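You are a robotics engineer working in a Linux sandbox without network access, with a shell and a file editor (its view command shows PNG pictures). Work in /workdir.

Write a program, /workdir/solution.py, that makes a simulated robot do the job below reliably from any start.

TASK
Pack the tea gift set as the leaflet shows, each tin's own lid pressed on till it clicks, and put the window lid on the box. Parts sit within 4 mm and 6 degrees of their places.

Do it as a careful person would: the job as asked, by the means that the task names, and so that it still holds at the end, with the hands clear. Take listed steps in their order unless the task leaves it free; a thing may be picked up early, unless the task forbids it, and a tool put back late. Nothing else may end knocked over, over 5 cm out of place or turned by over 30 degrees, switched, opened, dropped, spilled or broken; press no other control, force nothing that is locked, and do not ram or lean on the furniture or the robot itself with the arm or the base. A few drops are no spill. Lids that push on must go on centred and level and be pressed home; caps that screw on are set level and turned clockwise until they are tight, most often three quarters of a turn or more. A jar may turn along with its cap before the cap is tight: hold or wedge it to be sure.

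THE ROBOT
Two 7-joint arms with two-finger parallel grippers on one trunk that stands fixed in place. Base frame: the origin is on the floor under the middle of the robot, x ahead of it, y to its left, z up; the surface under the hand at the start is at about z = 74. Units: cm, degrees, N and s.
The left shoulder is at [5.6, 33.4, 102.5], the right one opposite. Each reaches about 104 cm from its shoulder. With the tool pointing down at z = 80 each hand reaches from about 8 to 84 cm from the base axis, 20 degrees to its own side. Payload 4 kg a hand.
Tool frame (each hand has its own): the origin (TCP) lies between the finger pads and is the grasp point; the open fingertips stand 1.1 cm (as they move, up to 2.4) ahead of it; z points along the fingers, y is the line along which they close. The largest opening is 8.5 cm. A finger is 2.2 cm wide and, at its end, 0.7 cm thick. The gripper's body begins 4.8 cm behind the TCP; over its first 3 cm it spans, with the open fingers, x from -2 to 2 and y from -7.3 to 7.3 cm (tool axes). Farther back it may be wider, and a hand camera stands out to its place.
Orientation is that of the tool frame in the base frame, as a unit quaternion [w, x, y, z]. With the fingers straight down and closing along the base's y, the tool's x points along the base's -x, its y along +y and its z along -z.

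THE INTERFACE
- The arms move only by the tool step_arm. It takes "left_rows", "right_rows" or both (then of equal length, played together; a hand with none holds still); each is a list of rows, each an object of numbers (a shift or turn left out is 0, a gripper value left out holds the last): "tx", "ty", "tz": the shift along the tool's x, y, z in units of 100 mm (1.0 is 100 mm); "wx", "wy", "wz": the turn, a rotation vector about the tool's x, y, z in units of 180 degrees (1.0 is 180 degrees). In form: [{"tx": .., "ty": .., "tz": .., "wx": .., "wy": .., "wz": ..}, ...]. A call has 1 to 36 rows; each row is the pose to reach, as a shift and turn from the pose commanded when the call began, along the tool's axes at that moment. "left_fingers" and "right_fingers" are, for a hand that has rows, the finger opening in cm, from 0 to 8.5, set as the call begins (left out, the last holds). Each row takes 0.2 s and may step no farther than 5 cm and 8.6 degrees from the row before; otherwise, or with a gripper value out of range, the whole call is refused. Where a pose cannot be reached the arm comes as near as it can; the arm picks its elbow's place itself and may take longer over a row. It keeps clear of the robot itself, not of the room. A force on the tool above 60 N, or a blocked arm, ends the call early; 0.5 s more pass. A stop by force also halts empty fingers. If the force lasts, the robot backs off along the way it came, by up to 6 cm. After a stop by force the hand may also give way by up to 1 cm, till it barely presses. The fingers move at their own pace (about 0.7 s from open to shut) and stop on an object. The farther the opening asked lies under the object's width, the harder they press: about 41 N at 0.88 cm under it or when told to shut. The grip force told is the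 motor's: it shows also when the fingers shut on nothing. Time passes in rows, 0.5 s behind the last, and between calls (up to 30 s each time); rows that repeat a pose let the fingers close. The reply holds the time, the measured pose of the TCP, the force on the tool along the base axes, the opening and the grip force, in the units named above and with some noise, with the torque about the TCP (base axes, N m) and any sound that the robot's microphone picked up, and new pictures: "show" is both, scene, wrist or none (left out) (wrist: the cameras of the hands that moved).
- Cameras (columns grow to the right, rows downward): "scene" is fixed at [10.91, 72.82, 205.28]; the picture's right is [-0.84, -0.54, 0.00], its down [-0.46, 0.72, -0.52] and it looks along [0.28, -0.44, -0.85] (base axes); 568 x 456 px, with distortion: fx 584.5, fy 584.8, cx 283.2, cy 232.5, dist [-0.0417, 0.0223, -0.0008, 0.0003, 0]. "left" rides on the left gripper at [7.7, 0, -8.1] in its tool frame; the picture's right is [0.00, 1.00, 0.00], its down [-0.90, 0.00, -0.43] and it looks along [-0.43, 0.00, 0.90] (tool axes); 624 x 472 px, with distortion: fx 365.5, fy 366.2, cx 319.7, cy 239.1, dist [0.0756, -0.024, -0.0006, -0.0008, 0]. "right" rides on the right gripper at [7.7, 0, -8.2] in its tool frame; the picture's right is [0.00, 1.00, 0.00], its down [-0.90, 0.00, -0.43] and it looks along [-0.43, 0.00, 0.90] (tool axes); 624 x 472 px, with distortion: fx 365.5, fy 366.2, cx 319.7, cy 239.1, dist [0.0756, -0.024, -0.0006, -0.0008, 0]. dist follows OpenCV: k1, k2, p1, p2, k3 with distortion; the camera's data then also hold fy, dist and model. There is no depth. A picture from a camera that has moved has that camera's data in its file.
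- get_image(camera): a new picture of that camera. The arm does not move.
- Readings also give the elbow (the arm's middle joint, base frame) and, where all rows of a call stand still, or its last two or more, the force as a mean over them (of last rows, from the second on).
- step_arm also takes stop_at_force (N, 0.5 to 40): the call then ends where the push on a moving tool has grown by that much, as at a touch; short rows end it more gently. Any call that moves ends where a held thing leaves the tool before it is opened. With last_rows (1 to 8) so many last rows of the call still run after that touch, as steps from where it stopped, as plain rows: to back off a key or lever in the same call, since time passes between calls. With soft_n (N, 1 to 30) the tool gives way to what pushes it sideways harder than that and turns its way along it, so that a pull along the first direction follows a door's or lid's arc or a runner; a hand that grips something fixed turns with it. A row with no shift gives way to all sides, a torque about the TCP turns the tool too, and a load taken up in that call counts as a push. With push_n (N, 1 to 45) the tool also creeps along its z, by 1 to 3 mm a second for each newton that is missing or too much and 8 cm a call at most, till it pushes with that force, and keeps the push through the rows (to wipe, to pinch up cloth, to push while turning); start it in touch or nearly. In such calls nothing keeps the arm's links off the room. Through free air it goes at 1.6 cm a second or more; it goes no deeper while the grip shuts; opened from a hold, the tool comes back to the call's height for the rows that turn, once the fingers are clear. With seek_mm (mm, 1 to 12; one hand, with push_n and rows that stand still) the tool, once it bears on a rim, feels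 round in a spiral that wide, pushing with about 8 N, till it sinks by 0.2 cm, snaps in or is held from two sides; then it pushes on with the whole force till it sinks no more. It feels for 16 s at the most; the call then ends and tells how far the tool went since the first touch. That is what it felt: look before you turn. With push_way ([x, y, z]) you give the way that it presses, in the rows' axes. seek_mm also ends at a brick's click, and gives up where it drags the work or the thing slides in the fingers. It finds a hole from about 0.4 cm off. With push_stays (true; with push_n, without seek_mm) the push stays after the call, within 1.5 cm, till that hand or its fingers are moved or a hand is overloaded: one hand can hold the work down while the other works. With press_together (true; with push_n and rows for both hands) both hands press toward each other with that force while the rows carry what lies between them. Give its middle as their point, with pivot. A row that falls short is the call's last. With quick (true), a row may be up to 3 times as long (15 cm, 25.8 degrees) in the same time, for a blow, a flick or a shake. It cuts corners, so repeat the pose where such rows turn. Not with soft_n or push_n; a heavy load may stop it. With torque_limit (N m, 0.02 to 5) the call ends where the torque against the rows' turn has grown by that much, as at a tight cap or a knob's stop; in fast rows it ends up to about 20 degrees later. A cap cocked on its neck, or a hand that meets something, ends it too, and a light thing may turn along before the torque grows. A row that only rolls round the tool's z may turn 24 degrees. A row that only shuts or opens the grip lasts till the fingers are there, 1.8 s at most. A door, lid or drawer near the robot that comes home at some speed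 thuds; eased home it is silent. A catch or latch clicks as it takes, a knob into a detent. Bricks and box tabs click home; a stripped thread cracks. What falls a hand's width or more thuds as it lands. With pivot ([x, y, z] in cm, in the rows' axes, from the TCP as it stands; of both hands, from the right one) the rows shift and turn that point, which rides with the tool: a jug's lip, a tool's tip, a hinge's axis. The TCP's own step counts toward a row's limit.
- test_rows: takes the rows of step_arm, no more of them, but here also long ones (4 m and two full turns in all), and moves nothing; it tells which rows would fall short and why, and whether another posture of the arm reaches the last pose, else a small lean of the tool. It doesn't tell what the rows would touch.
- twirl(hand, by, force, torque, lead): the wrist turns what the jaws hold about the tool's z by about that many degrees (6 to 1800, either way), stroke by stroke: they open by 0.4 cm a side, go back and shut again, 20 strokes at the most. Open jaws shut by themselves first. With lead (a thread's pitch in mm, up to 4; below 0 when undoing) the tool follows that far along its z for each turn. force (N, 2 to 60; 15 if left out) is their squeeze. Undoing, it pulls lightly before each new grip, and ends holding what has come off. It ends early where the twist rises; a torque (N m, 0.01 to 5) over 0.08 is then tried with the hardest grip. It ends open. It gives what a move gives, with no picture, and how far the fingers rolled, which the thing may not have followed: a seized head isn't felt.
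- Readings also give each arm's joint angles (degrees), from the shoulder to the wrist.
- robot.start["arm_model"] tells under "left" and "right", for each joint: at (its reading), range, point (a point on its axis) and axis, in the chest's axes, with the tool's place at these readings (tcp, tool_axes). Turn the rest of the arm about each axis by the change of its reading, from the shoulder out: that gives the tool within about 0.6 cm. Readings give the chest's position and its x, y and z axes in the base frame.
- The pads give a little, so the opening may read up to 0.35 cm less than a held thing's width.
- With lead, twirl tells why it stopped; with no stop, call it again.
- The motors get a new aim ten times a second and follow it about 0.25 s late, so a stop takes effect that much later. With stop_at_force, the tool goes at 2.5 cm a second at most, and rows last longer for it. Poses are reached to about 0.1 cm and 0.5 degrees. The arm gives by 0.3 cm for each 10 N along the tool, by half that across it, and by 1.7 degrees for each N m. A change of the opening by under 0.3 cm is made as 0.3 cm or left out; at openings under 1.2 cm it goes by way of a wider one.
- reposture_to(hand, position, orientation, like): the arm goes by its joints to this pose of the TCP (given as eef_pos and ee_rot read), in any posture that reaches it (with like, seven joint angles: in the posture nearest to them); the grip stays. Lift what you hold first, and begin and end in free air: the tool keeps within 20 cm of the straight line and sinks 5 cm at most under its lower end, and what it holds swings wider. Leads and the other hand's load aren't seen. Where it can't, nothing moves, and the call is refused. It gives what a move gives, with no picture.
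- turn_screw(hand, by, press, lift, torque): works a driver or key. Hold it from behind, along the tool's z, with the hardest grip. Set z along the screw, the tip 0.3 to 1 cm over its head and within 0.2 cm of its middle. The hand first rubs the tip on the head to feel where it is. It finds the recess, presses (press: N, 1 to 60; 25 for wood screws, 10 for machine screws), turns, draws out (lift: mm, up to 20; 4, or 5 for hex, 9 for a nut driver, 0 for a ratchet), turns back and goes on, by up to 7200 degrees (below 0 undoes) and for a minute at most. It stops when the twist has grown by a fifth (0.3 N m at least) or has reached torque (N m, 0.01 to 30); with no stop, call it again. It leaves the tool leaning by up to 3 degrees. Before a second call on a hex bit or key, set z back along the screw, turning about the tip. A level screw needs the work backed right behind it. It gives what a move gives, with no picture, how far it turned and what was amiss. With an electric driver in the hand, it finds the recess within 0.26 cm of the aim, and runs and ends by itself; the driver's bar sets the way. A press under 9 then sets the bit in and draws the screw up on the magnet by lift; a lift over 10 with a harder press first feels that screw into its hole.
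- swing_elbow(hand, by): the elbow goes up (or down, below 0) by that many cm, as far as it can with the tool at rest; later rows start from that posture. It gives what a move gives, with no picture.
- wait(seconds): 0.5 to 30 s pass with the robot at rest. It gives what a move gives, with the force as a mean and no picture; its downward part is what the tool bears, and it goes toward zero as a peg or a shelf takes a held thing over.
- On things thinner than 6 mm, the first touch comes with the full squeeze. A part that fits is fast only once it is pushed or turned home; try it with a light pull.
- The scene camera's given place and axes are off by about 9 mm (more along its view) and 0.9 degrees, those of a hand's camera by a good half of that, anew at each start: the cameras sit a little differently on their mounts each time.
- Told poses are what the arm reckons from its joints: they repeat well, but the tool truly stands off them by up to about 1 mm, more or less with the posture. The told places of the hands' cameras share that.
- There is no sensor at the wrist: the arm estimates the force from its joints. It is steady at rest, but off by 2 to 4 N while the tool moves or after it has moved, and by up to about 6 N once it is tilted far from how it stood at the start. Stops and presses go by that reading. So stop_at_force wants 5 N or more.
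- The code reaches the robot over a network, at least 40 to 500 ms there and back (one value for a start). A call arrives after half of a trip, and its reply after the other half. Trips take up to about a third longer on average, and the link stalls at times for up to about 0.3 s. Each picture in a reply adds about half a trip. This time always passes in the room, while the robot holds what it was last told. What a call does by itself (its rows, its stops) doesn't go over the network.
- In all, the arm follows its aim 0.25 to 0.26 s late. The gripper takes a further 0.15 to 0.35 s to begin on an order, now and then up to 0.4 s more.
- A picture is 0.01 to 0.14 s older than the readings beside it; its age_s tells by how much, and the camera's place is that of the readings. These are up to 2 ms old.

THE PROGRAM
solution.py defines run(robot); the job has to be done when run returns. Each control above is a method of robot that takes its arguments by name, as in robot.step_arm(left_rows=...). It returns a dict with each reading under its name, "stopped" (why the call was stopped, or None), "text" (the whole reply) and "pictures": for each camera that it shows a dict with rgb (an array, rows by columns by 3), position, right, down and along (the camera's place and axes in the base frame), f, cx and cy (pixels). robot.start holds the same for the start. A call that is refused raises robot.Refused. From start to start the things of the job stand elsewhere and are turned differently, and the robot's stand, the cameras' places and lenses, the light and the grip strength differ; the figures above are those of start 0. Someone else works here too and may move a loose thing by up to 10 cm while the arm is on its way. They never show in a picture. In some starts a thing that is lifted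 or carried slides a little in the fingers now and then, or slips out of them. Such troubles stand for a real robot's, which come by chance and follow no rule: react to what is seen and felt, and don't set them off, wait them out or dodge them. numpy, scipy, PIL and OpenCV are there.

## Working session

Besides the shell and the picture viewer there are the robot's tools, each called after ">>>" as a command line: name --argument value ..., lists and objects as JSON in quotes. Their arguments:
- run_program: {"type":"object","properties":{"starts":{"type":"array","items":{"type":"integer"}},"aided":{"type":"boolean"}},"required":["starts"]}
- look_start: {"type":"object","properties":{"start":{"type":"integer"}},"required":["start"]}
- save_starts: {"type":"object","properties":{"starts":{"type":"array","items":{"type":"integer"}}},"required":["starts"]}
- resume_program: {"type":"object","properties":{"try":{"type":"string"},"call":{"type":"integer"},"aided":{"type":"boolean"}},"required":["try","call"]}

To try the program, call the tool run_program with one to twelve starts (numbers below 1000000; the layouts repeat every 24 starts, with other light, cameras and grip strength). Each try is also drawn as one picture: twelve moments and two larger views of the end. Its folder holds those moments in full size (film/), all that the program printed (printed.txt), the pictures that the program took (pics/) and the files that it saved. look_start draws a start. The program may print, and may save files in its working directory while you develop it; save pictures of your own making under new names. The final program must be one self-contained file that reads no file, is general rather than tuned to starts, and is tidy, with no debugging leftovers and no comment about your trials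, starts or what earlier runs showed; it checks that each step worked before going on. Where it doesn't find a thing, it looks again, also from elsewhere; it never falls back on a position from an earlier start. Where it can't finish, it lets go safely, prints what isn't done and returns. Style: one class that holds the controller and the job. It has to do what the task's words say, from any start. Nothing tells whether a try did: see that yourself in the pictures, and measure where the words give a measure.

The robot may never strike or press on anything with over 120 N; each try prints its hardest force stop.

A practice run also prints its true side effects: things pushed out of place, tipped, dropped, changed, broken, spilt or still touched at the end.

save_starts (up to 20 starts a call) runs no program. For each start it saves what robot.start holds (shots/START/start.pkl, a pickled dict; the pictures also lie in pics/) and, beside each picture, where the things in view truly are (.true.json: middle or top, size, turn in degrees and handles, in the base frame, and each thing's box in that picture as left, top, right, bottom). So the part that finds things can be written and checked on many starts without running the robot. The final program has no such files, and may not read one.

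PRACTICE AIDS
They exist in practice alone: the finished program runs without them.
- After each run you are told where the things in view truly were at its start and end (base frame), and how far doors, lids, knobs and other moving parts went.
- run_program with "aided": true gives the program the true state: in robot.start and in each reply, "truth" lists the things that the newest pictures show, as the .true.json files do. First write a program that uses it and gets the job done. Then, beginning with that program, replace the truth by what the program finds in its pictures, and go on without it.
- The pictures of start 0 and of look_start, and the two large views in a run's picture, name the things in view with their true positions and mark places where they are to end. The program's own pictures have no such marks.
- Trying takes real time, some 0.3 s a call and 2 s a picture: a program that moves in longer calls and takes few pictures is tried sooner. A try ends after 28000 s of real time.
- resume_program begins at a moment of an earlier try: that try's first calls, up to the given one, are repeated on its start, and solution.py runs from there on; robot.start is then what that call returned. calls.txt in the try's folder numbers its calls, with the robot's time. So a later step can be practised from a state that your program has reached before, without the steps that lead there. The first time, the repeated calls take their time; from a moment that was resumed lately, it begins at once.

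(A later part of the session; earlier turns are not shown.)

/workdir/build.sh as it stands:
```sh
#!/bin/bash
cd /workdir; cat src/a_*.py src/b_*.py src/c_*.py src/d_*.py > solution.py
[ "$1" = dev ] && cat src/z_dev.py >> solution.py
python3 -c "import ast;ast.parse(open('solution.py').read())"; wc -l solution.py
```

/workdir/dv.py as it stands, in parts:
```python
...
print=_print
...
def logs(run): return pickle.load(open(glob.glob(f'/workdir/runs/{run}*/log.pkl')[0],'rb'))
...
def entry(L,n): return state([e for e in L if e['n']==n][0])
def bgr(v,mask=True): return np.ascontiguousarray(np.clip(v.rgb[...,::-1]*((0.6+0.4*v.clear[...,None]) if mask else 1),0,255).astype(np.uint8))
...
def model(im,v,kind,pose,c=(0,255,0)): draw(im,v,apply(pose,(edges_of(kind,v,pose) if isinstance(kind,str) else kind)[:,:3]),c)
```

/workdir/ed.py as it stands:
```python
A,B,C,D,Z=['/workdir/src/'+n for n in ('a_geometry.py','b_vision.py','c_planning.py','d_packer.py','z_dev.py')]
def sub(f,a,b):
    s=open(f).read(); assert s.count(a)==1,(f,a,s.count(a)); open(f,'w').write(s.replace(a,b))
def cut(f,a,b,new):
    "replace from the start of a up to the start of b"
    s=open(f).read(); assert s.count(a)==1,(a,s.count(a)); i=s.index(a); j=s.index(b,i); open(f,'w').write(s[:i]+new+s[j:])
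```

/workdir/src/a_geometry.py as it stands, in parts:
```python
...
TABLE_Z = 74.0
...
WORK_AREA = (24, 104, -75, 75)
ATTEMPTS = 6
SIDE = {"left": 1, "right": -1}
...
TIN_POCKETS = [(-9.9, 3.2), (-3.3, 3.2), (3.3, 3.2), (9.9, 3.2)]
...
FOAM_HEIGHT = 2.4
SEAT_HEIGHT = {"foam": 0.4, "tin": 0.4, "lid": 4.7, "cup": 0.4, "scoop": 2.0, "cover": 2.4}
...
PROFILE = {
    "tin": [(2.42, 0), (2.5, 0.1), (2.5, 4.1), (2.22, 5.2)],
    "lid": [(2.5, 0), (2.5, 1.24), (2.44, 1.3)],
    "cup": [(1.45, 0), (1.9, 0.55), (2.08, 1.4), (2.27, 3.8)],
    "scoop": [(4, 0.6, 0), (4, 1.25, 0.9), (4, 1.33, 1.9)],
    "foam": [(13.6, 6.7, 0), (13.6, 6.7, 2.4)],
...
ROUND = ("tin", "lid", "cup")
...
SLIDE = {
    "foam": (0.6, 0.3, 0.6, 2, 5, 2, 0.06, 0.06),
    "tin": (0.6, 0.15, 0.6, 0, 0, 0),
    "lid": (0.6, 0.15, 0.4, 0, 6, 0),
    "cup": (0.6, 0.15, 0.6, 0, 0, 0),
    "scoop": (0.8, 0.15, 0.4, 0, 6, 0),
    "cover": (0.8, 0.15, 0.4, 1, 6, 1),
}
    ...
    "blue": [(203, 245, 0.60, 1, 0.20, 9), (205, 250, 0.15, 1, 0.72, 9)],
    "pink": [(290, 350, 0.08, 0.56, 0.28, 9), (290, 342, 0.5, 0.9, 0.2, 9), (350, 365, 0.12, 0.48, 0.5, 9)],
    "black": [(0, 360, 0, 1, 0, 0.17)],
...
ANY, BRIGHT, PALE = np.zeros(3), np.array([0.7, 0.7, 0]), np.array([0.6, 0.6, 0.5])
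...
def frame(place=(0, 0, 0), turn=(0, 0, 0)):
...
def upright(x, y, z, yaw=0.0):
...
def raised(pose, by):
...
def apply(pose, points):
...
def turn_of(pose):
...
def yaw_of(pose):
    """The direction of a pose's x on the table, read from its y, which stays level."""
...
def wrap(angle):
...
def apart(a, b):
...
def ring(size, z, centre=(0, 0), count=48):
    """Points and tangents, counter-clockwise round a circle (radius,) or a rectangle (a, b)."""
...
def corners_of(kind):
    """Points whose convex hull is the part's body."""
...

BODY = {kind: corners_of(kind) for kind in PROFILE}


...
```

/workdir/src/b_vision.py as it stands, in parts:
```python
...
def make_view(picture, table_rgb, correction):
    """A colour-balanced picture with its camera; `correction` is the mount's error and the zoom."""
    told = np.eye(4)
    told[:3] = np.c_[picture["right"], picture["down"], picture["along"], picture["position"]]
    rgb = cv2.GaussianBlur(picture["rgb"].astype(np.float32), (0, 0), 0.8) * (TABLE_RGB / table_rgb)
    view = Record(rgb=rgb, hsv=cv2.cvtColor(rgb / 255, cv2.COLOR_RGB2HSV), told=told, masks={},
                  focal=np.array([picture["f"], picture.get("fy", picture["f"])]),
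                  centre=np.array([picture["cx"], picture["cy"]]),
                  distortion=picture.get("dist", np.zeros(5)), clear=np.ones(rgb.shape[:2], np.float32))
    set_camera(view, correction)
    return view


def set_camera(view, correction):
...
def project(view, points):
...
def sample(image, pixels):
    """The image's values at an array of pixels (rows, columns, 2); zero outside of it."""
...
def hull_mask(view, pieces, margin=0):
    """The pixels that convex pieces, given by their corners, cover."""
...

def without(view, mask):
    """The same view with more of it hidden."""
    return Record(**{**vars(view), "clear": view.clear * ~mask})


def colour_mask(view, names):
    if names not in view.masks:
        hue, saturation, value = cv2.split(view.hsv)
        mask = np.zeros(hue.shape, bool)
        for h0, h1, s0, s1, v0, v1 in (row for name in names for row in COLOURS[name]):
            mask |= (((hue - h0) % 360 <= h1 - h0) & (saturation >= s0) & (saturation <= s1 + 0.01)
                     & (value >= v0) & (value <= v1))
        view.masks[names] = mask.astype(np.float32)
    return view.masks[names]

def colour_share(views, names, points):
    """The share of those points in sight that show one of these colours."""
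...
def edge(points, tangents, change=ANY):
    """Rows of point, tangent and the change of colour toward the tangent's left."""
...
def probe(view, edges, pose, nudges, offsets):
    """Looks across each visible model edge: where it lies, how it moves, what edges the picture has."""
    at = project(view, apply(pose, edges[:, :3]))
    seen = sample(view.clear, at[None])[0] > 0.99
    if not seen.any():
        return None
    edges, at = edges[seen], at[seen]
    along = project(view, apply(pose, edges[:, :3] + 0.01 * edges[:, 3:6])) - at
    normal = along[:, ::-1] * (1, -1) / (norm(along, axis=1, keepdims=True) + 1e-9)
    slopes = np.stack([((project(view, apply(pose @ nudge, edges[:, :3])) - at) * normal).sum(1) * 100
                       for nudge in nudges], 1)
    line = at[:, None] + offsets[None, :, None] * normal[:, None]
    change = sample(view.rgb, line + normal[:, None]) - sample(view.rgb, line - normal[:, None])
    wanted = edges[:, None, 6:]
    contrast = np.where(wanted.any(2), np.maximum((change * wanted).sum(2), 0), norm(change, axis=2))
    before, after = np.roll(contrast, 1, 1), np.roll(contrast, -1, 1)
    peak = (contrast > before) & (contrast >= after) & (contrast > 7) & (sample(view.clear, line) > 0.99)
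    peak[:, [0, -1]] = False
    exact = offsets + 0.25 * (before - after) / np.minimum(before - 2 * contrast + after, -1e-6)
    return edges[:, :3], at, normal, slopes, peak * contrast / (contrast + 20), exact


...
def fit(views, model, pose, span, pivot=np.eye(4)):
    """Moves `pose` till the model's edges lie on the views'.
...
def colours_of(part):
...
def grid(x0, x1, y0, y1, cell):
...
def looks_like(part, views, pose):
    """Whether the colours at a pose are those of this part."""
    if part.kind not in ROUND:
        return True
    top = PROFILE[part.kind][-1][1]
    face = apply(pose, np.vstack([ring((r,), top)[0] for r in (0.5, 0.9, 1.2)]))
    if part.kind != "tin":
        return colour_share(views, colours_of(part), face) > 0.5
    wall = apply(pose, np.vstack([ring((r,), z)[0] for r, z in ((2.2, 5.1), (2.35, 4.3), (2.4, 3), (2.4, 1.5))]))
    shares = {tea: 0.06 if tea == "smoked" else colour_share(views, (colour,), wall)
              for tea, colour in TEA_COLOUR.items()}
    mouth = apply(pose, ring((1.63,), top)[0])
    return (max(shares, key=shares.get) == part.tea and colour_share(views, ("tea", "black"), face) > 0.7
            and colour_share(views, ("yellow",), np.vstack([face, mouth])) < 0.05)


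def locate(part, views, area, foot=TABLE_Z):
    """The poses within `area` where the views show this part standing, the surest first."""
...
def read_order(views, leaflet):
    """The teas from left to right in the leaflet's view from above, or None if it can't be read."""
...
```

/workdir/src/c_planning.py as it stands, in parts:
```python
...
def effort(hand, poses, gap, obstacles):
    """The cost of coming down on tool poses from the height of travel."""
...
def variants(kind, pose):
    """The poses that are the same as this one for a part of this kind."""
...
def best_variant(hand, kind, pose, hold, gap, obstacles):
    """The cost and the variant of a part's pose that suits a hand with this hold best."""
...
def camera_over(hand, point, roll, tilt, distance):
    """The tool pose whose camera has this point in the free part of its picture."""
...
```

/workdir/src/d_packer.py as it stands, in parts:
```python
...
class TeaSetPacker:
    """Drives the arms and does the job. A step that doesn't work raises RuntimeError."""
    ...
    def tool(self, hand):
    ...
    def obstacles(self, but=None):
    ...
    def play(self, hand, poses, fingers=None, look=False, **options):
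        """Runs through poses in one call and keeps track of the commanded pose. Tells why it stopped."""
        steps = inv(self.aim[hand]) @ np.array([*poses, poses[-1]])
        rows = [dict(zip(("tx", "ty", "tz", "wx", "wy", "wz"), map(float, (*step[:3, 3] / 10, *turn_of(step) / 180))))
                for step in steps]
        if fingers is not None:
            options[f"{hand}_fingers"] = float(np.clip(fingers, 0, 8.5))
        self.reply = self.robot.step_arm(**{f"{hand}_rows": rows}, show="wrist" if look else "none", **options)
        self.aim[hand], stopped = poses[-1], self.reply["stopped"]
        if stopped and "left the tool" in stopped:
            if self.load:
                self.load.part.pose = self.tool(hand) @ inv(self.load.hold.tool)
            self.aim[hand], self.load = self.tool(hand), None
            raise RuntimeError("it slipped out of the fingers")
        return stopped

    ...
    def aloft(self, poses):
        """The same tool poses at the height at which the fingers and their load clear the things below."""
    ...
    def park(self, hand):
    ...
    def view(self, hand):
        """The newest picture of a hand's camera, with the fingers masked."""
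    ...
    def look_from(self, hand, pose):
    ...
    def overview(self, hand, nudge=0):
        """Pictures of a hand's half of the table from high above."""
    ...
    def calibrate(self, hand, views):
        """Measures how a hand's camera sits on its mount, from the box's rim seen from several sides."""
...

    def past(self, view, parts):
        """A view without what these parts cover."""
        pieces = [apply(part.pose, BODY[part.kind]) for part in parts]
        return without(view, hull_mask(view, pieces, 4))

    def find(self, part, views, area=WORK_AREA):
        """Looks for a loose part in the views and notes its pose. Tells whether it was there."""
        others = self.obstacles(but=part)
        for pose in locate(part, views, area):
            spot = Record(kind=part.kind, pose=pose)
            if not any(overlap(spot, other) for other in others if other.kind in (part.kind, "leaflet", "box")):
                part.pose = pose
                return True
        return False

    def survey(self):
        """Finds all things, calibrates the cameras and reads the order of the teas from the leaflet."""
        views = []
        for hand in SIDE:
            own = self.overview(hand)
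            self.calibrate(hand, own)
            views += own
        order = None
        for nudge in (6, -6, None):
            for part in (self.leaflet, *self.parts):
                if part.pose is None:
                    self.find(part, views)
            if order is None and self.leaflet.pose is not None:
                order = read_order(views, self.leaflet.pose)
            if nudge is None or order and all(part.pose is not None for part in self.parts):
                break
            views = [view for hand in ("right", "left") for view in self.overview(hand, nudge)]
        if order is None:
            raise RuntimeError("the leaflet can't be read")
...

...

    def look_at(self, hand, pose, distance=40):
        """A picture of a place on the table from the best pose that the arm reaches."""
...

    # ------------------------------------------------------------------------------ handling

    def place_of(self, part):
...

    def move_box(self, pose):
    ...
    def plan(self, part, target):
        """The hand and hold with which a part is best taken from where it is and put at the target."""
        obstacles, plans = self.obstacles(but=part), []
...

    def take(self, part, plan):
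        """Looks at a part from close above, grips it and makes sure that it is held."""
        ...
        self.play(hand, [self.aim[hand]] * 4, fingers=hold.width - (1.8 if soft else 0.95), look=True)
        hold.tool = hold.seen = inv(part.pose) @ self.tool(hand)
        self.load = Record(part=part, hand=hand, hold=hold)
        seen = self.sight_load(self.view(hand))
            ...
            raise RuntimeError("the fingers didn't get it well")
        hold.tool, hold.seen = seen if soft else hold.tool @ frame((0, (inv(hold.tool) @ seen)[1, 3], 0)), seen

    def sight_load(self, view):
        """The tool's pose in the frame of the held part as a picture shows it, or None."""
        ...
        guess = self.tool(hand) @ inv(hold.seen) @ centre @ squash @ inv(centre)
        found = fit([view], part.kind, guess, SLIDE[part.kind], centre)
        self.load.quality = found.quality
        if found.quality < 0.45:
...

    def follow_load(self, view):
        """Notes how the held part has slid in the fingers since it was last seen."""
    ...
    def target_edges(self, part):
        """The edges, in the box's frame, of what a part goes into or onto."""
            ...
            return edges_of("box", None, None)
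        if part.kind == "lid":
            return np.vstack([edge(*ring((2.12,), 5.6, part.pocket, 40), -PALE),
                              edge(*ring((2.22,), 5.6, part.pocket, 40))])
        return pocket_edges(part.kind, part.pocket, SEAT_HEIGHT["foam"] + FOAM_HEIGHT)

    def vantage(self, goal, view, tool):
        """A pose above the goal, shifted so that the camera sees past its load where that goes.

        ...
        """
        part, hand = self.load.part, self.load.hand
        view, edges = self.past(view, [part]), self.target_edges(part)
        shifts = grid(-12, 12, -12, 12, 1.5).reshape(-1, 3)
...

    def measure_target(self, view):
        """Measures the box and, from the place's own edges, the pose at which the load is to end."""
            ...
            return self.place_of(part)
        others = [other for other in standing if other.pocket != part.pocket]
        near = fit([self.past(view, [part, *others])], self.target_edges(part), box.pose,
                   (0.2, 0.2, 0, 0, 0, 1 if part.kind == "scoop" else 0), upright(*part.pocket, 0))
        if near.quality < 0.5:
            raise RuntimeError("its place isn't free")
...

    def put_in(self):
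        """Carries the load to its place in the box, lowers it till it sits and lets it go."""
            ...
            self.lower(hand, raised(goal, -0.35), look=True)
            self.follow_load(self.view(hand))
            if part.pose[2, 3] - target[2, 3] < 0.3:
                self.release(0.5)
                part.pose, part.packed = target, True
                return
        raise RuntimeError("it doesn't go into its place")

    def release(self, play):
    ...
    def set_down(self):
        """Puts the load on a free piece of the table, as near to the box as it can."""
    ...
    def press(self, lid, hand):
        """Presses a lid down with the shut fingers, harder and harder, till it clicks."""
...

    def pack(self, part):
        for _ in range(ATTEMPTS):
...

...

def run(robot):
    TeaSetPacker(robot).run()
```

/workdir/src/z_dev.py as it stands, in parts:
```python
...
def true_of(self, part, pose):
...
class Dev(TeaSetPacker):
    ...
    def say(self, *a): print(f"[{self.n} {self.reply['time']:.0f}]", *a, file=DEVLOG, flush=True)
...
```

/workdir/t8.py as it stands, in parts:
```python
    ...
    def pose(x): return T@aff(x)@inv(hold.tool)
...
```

```bash
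cd /workdir && cat > e1.py <<'E'
from ed import *
sub(A,'(290, 342, 0.5, 0.9, 0.2, 9)','(290, 346, 0.5, 0.9, 0.2, 9)')
sub(A,'''BODY = {kind: corners_of(kind) for kind in PROFILE}
''','''def block(xs, ys, zs):
    return np.array(list(itertools.product(xs, ys, zs)), float)


BODY = {kind: corners_of(kind) for kind in PROFILE}
# The convex pieces that hide what lies behind a part; the window lid has two windows.
OPAQUE = {kind: [BODY[kind]] for kind in PROFILE}
OPAQUE["cover"] = [block((-4.3, 4.3), (-7.5, 7.5), (3.7, 4))] + [
    block(xs, ys, zs) * (side, side, 1) for side in (1, -1) for xs, ys, zs in (
        ((12.7, 14.4), (-7.5, 7.5), (3.7, 4)), ((14.1, 14.4), (-7.5, 7.5), (0, 4)),
        ((-14.4, 14.4), (5.7, 7.5), (3.7, 4)), ((-14.4, 14.4), (7.2, 7.5), (0, 4)))]
''')
sub(B,'told=told, masks={},','told=told, masks={}, floor=0,')
sub(B,'''def without(view, mask):
    """The same view with more of it hidden."""
    return Record(**{**vars(view), "clear": view.clear * ~mask})
''','''def without(view, mask):
    """The same view with more of it hidden."""
    return Record(**{**vars(view), "clear": view.clear * ~mask})


def past(view, parts):
    """The same view without what these parts cover."""
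    return without(view, hull_mask(view, [apply(part.pose, piece) for part in parts for piece in OPAQUE[part.kind]], 4))


def above_foam(view):
    """The same view for parts that stand in the foam, which hides their lower edges."""
    return Record(**{**vars(view), "floor": TABLE_Z + SEAT_HEIGHT["foam"] + FOAM_HEIGHT + 0.1})
''')
sub(B,'''    at = project(view, apply(pose, edges[:, :3]))
    seen = sample(view.clear, at[None])[0] > 0.99
''','''    points = apply(pose, edges[:, :3])
    at = project(view, points)
    seen = (sample(view.clear, at[None])[0] > 0.99) & (points[:, 2] > view.floor)
''')
sub(B,'return colour_share(views, colours_of(part), face) > 0.5','return colour_share(views, colours_of(part), face) > 0.4')
cut(D,'    def past(self, view, parts):','    def find(self','')
s=open(D).read().replace('self.past(','past('); open(D,'w').write(s)
sub(D,'''        self.reply = self.robot.step_arm(**{f"{hand}_rows": rows}, show="wrist" if look else "none", **options)
''','''        try:
            self.reply = self.robot.step_arm(**{f"{hand}_rows": rows}, show="wrist" if look else "none", **options)
        except self.robot.Refused as refusal:
            raise RuntimeError(f"a move was refused: {refusal}") from refusal
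''')
cut(D,'    def survey(self):','    def look_at(self','''    def take_stock(self, views):
        """Finds the box and the loose parts anew."""
        boxes = [pose for pose in locate(self.box, views, WORK_AREA)]
        if not boxes:
            return False
        self.move_box(min(variants("box", boxes[0]), key=lambda pose: norm(turn_of(inv(pose) @ self.box.pose))))
        loose = [part for part in self.parts if not part.packed]
        for part in loose:
            part.pose = None
        return all([self.find(part, views) for part in loose])

    def look_round(self, nudge=0):
        hands = sorted(SIDE, key=lambda hand: hand != self.working)
        return [view for hand in hands for view in self.overview(hand, nudge)]

    def survey(self):
        """Calibrates the cameras, reads the order of the teas from the leaflet and finds all things."""
        views = []
        for hand in SIDE:
            own = self.overview(hand)
            self.calibrate(hand, own)
            views += own
        for nudge in (6, -6, None):
            order = self.find(self.leaflet, views) and read_order(views, self.leaflet.pose)
            if order or nudge is None:
                break
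            views = self.look_round(nudge)
        if not order:
            raise RuntimeError("the leaflet can't be read")
        for tea, pocket in zip(order, TIN_POCKETS):
            self.tins[tea].pocket = self.lids[tea].pocket = pocket
        self.box.pose = min(variants("box", self.box.pose),
                            key=lambda pose: abs(wrap(yaw_of(pose) - yaw_of(self.leaflet.pose))))
        if not self.take_stock(views):
            self.search(self.parts)
        places = cv2.convexHull(np.array([part.pose[:2, 3] for part in self.parts], np.float32))
        self.ground = [(x, y) for x, y, _ in grid(*WORK_AREA, 3).reshape(-1, 3)
                       if cv2.pointPolygonTest(places, (x, y), True) > -1.5]

    def search(self, wanted):
        """Looks all over the table again, from other places too, till the wanted parts are found."""
        for nudge in (0, 6, -6):
            self.take_stock(self.look_round(nudge))
            missing = [part.name for part in wanted if part.pose is None]
            if not missing:
                return
        raise RuntimeError(f"not found: {', '.join(missing)}")

''')
cut(D,'    def look_at(self','    # ------------------------------------------------------------------------------ handling','''    def look_at(self, hand, pose, rolls, distance):
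        """A picture of a thing from the best pose with one of these rolls that the arm reaches."""
        poses = np.array([camera_over(hand, pose[:3, 3], roll, tilt, distance)
                          for roll in rolls for tilt in (15, 25, 35, 45, 55)])
        costs = effort(hand, poses, 8.5, self.obstacles()) + 4 * (1 + poses[:, 2, 2])
        return self.look_from(hand, poses[np.argmin(costs)])

    def inspect(self):
        """Looks into the box from two sides; what doesn't show at its place counts as loose again."""
        hand = self.working
        views = [self.look_at(hand, self.box.pose, rolls, 32) for rolls in ((0, 30, 60), (-60, -90, -120))]
        shown = [part for part in self.parts if part.packed and part.kind in ("lid", "cup", "scoop")]
        for part in [self.cover] if self.cover.packed else shown:
            found = fit([above_foam(view) for view in views], part.kind, part.pose,
                        (0.6, 0.6, 0.6, 0, 0, 0 if part.kind in ROUND else 3))
            self.note(part, found)
            if (found.quality < 0.5 or not looks_like(part, views, found.pose) or apart(found.pose, part.pose) > 0.55
                    or found.pose[2, 3] - part.pose[2, 3] > 0.5):
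                print(f"{part.name}: it doesn't show at its place")
                part.packed, part.pose = False, None

    def note(self, part, found):
        pass

''')
sub(D,'''        hold.tool, hold.seen = seen if soft else hold.tool @ frame((0, (inv(hold.tool) @ seen)[1, 3], 0)), seen
''','''        small = part.kind not in ("foam", "cover")
        hold.tool, hold.seen = hold.tool @ frame((0, (inv(hold.tool) @ seen)[1, 3], 0)) if small else seen, seen
''')
sub(D,'''        found = fit([view], part.kind, guess, SLIDE[part.kind], centre)
''','''        found = max((fit([view], part.kind, guess, np.multiply(SLIDE[part.kind], share), centre) for share in (1, 0.4)),
                    key=lambda found: found.quality)
''')
sub(D,'''        if part.kind == "lid":
            return np.vstack([edge(*ring((2.12,), 5.6, part.pocket, 40), -PALE),
                              edge(*ring((2.22,), 5.6, part.pocket, 40))])
''','''        if part.kind == "lid":
            return edge(*ring((2.3,), 5.2, part.pocket))
''')
cut(D,'        others = [other for other in standing if','        if near.quality < 0.5:','''        view = past(view, [part, *(other for other in standing if other.pocket != part.pocket)])
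        if part.kind == "lid":
            tin = self.tins[part.tea]
            near = fit([above_foam(view)], "tin", tin.pose, (0.2, 0.2, 0, 0, 0, 0))
            near.pose = near.pose @ inv(tin.pose) @ box.pose
        else:
            near = fit([view], self.target_edges(part), box.pose,
                       (0.2, 0.2, 0, 0, 0, 1 if part.kind == "scoop" else 0), upright(*part.pocket, 0))
        self.note(part, near)
''')
sub(D,'''        if near.quality < 0.5:''','''        if near.quality < 0.4:''')
sub(D,'''            self.follow_load(self.view(hand))
            if part.pose[2, 3] - target[2, 3] < 0.3:
                self.release(0.5)
                part.pose, part.packed = target, True
                return
''','''            self.follow_load(self.view(hand))
            if part.pose[2, 3] - target[2, 3] < 0.3:
                self.release(0.5)
                part.pose = target
                return
''')
sub(D,'''        """The hand and hold with which a part is best taken from where it is and put at the target."""''',
'''        """The hand and hold with which a part is best taken from where it is and put at the target, or None."""''')
cut(D,'    def pack(self, part):','def run(robot):','''    def fetch(self, part):
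        """Takes a part so that it can be put in, by way of the table where no hand can do both."""
        plan = self.plan(part, self.place_of(part))
        if plan is None:
            plan = self.plan(part, part.pose)
            if plan is None:
                raise RuntimeError("no hand reaches it")
            self.take(part, plan)
            self.set_down()
            plan = self.plan(part, self.place_of(part))
            if plan is None:
                raise RuntimeError("no hand reaches both it and its place")
        self.take(part, plan)

    def pack(self, part):
        for _ in range(ATTEMPTS):
            if part.pose is None:
                self.search([part])
            try:
                self.fetch(part)
                self.put_in()
                if part.kind == "lid":
                    self.press(part, self.working)
                part.packed = True
                return
            except RuntimeError as trouble:
                print(f"{part.name}: {trouble}")
                if self.load:
                    self.set_down()
                part.pose = None
        raise RuntimeError(f"the {part.name} couldn't be packed")

    def pack_all(self, parts):
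        """Packs parts in their order and looks whether they are in place, till all are."""
        for _ in range(3):
            for part in parts:
                if not part.packed:
                    self.pack(part)
            self.inspect()
            if all(part.packed for part in parts):
                return
        raise RuntimeError("not everything stays in its place")

    def withdraw(self):
        """Sets down what is still held and takes the hand away."""
        try:
            if self.load:
                self.set_down()
            if self.working:
                self.park(self.working)
        except RuntimeError as trouble:
            print(f"While withdrawing: {trouble}")

    def run(self):
        try:
            self.survey()
            self.pack_all(self.parts[:-1])
            self.pack_all([self.cover])
        except RuntimeError as trouble:
            print(f"Stopped: {trouble}")
        self.withdraw()
        missing = [part.name for part in self.parts if not part.packed]
        print(f"Not packed: {', '.join(missing)}" if missing else "The set is packed and closed.")


''')
sub(Z,'    def measure_target(self, view):','''    def note(self, part, found):
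        self.say("  note", part.name, f"q {found.quality:.2f}", (found.pose - part.pose)[:3, 3] if not self.load else "")
    def take_stock(self, views):
        ok = super().take_stock(views)
        self.say("STOCK", ok, "box", true_of(self, self.box, self.box.pose), [(p.name, p.pose[:2, 3].round(1).tolist() if p.pose is not None else None) for p in self.parts if not p.packed])
        return ok
    def measure_target(self, view):''')
E
python3 e1.py && cat > t10.py <<'E'
from dv import *
TeaSetPacker.note=lambda s,p,f: print('  note',p.name,round(f.quality,2))
for run,ns in (('015_start1',(81,98,127,142,154)),('015_start4',(81,97,114,130,141))):
  L=logs(run)
  for n in ns:
    try: s,v=entry(L,n)
    except: continue
    if not s.load: continue
    s.follow_load(v); p=s.load.part
    t=s.measure_target(v); print(n,p.name,(t-s.place_of(p))[:2,3],true_of(s,s.tins[p.tea],raised(t,-4.3)),true_of(s,p,p.pose))
L=logs('015_start1')
for n in (213,224,246,215):
    s,v=entry(L,n); h=s.sight_load(v); print(n,s.load.quality,true_of(s,s.cover,s.tool('right')@inv(h)))
s,v=entry(L,213); hold=s.load.hold; tgt=best_variant('right','cover',s.place_of(s.cover),hold,1.9,s.obstacles(s.cover))[1]
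van=s.vantage(tgt@hold.tool,v,s.tool('right')); print((van-s.aloft(tgt@hold.tool))[:3,3])
w=past(v,[s.cover]); im=bgr(w); model(im,v,'box',s.tool('right')@inv(van)@s.box.pose)
s,v=entry(L,215); s.follow_load(v); w=past(v,[s.cover]); im2=bgr(w); s.measure_target(v); print(true_of(s,s.box,s.box.pose));model(im2,v,'box',s.box.pose)
cv2.imwrite('view/a.png',np.hstack([im,im2]))
E
rm -f view/a.png; python3 t10.py
```

```text
  note jasmine lid 0.76
81 jasmine lid [-0.06  0.05] [-0.24 -0.1  -0.  ] tilt 0.0/0 [-0.16 -0.08 -0.01] tilt 0.1/0
  note oolong lid 0.73
98 oolong lid [ 0.01 -0.  ] [ 0.02 -0.16 -0.  ] tilt 0.0/0 [ 0.15 -0.25 -0.01] tilt 0.3/0
  note rose lid 0.96
127 rose lid [0.01 0.03] [-0.15 -0.05 -0.  ] tilt 0.0/0 [-0.2   0.05 -0.  ] tilt 0.1/0
  note smoked lid 0.65
142 smoked lid [0.02 0.12] [-0.2  -0.03 -0.  ] tilt 0.0/0 [-0.16  0.04  0.06] tilt 0.4/0
  note smoked lid 0.49
154 smoked lid [0.04 0.15] [ 0.07 -0.16 -0.  ] tilt 0.0/0 [-0.03 -0.21  0.01] tilt 0.5/0
  note jasmine lid 0.72
81 jasmine lid [0.03 0.04] [-0.11 -0.06 -0.  ] tilt 0.0/0 [ 0.04 -0.08  0.03] tilt 0.4/0
  note oolong lid 0.83
97 oolong lid [ 0.04 -0.07] [-0.02 -0.09  0.  ] tilt 0.0/0 [ 0.03 -0.07 -0.  ] tilt 0.0/0
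  note rose lid 0.83
114 rose lid [-0.05 -0.06] [-0.13 -0.06  0.  ] tilt 0.0/0 [ 0.03 -0.1  -0.02] tilt 0.1/0
  note smoked lid 0.54
130 smoked lid [-0.03  0.02] [ 0.03 -0.15 -0.  ] tilt 0.0/0 [ 0.06 -0.13  0.04] tilt 0.1/0
  note smoked lid 0.54
141 smoked lid [-0.04  0.02] [ 0.03 -0.14 -0.  ] tilt 0.0/0 [ 0.05 -0.12 -0.05] tilt 0.3/0
213 0.7692307692307693 [-0.14 -0.07 -0.25] dyaw 0.4 tilt 0.6/0
224 0.7692307692307693 [-0.11 -0.08 -0.23] dyaw 0.0 tilt 0.5/0
246 0.7472527472527473 [-0.12 -0.03 -0.25] dyaw -0.2 tilt 0.3/0
215 0.9775280898876404 [ 0.07 -0.19  0.02] dyaw -0.4 tilt 0.1/0
[0.  4.5 0. ]
[ 0.04 -0.13  0.  ] dyaw -0.4 tilt 0.0/0
```

View /workdir/view/a.png

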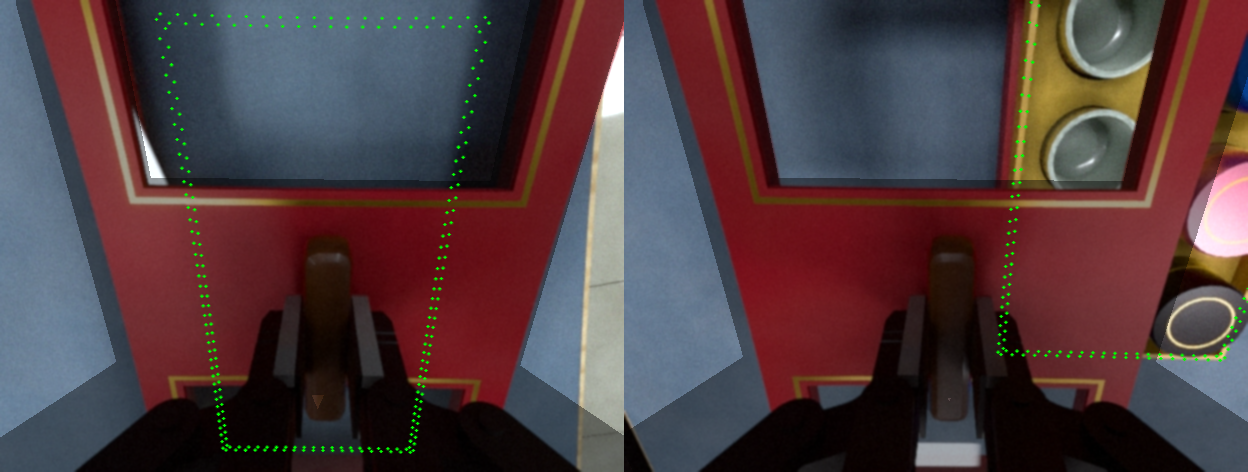

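```bash
cd /workdir && cat > t10.py <<'E'
from dv import *
L=logs('015_start1')
ims=[]
for n in (213,215):
    s,v=entry(L,n); h=s.sight_load(v); pose=s.tool('right')@inv(h); im=bgr(v)
    model(im,v,'cover',pose); model(im,v,'cover',s.tool('right')@inv(s.load.hold.tool),(255,255,0))
    ims.append(im); print(s.load.quality)
cv2.imwrite('view/a.png',np.hstack(ims))
E
rm -f view/a.png; python3 t10.py
```

```text
0.7692307692307693
0.9775280898876404
```

View /workdir/view/a.png

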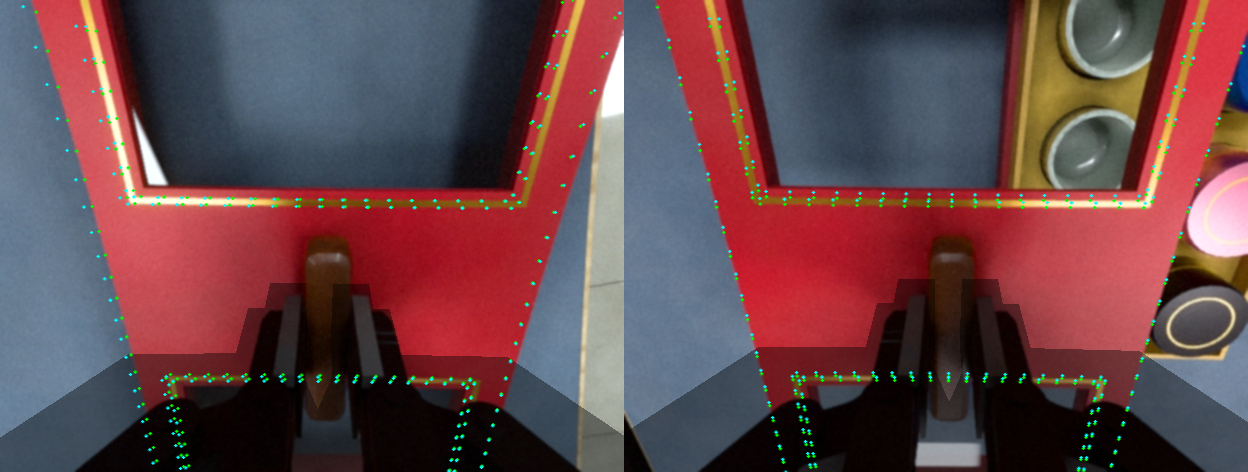

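```bash
cd /workdir && cat > e1.py <<'E'
from ed import *
sub(D,'''        hold.tool = hold.seen = inv(part.pose) @ self.tool(hand)
''','''        # The fingers centre and align the part; only the misses along their faces remain.
        miss = inv(part.pose @ hold.tool) @ self.tool(hand)
        hold.tool = hold.seen = hold.tool @ frame(miss[:3, 3] * (1, 0, 1), turn_of(miss) * (0, 1, 0))
''')
sub(A,'"cover": (0.8, 0.15, 0.4, 1, 6, 1),','"cover": (0.8, 0.3, 0.4, 1, 6, 2),')
sub(A,'''    "tin": (0.6, 0.15, 0.6, 0, 0, 0),
    "lid": (0.6, 0.15, 0.4, 0, 6, 0),
    "cup": (0.6, 0.15, 0.6, 0, 0, 0),
    "scoop": (0.8, 0.15, 0.4, 0, 6, 0),''','''    "tin": (0.6, 0.2, 0.6, 0, 0, 0),
    "lid": (0.6, 0.2, 0.4, 0, 6, 0),
    "cup": (0.6, 0.2, 0.6, 0, 0, 0),
    "scoop": (0.8, 0.2, 0.4, 0, 6, 0),''')
sub(D,'if near.quality < 0.4:','if near.quality < 0.3:')
sub(D,"boxes = [pose for pose in locate(self.box, views, WORK_AREA)]","boxes = locate(self.box, views, WORK_AREA)")
E
python3 e1.py; ./build.sh dev
cat > t10.py <<'E'
from dv import *
L=logs('015_start1')
s,v=entry(L,17)
vs=[]
for n in (2,3,4,5,11,12,13,14):
    q,v=entry(L,n); set_camera(v,s.correction[[e for e in L if e['n']==n][0]['hand']]); vs.append(v)
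s,_=entry(L,19)
t=time.time(); print(s.take_stock(vs),time.time()-t, true_of(s,s.box,s.box.pose),[ (p.name,p.pose[:2,3]) for p in s.parts])
E
python3 t10.py
```

```text
1302 solution.py
True 10.762211084365845 [-0.15 -0.14  0.  ] dyaw -0.2 tilt 0.0/0 [('foam insert', array([66.81, 50.57])), ('jasmine tin', array([ 73.08, -12.33])), ('oolong tin', array([40.51,  1.46])), ('rose tin', array([ 81.55, -21.66])), ('smoked tin', array([61.29, 31.59])), ('jasmine lid', array([69.97, 32.83])), ('oolong lid', array([ 53.76, -21.42])), ('rose lid', array([85.61, 34.49])), ('smoked lid', array([72.65,  3.99])), ('cup 1', array([46.12, 35.19])), ('cup 2', array([43.12, 15.29])), ('cup 3', array([ 63.11, -20.76])), ('scoop', array([ 45.32, -10.59])), ('window lid', array([ 63.63, -41.37]))]
```

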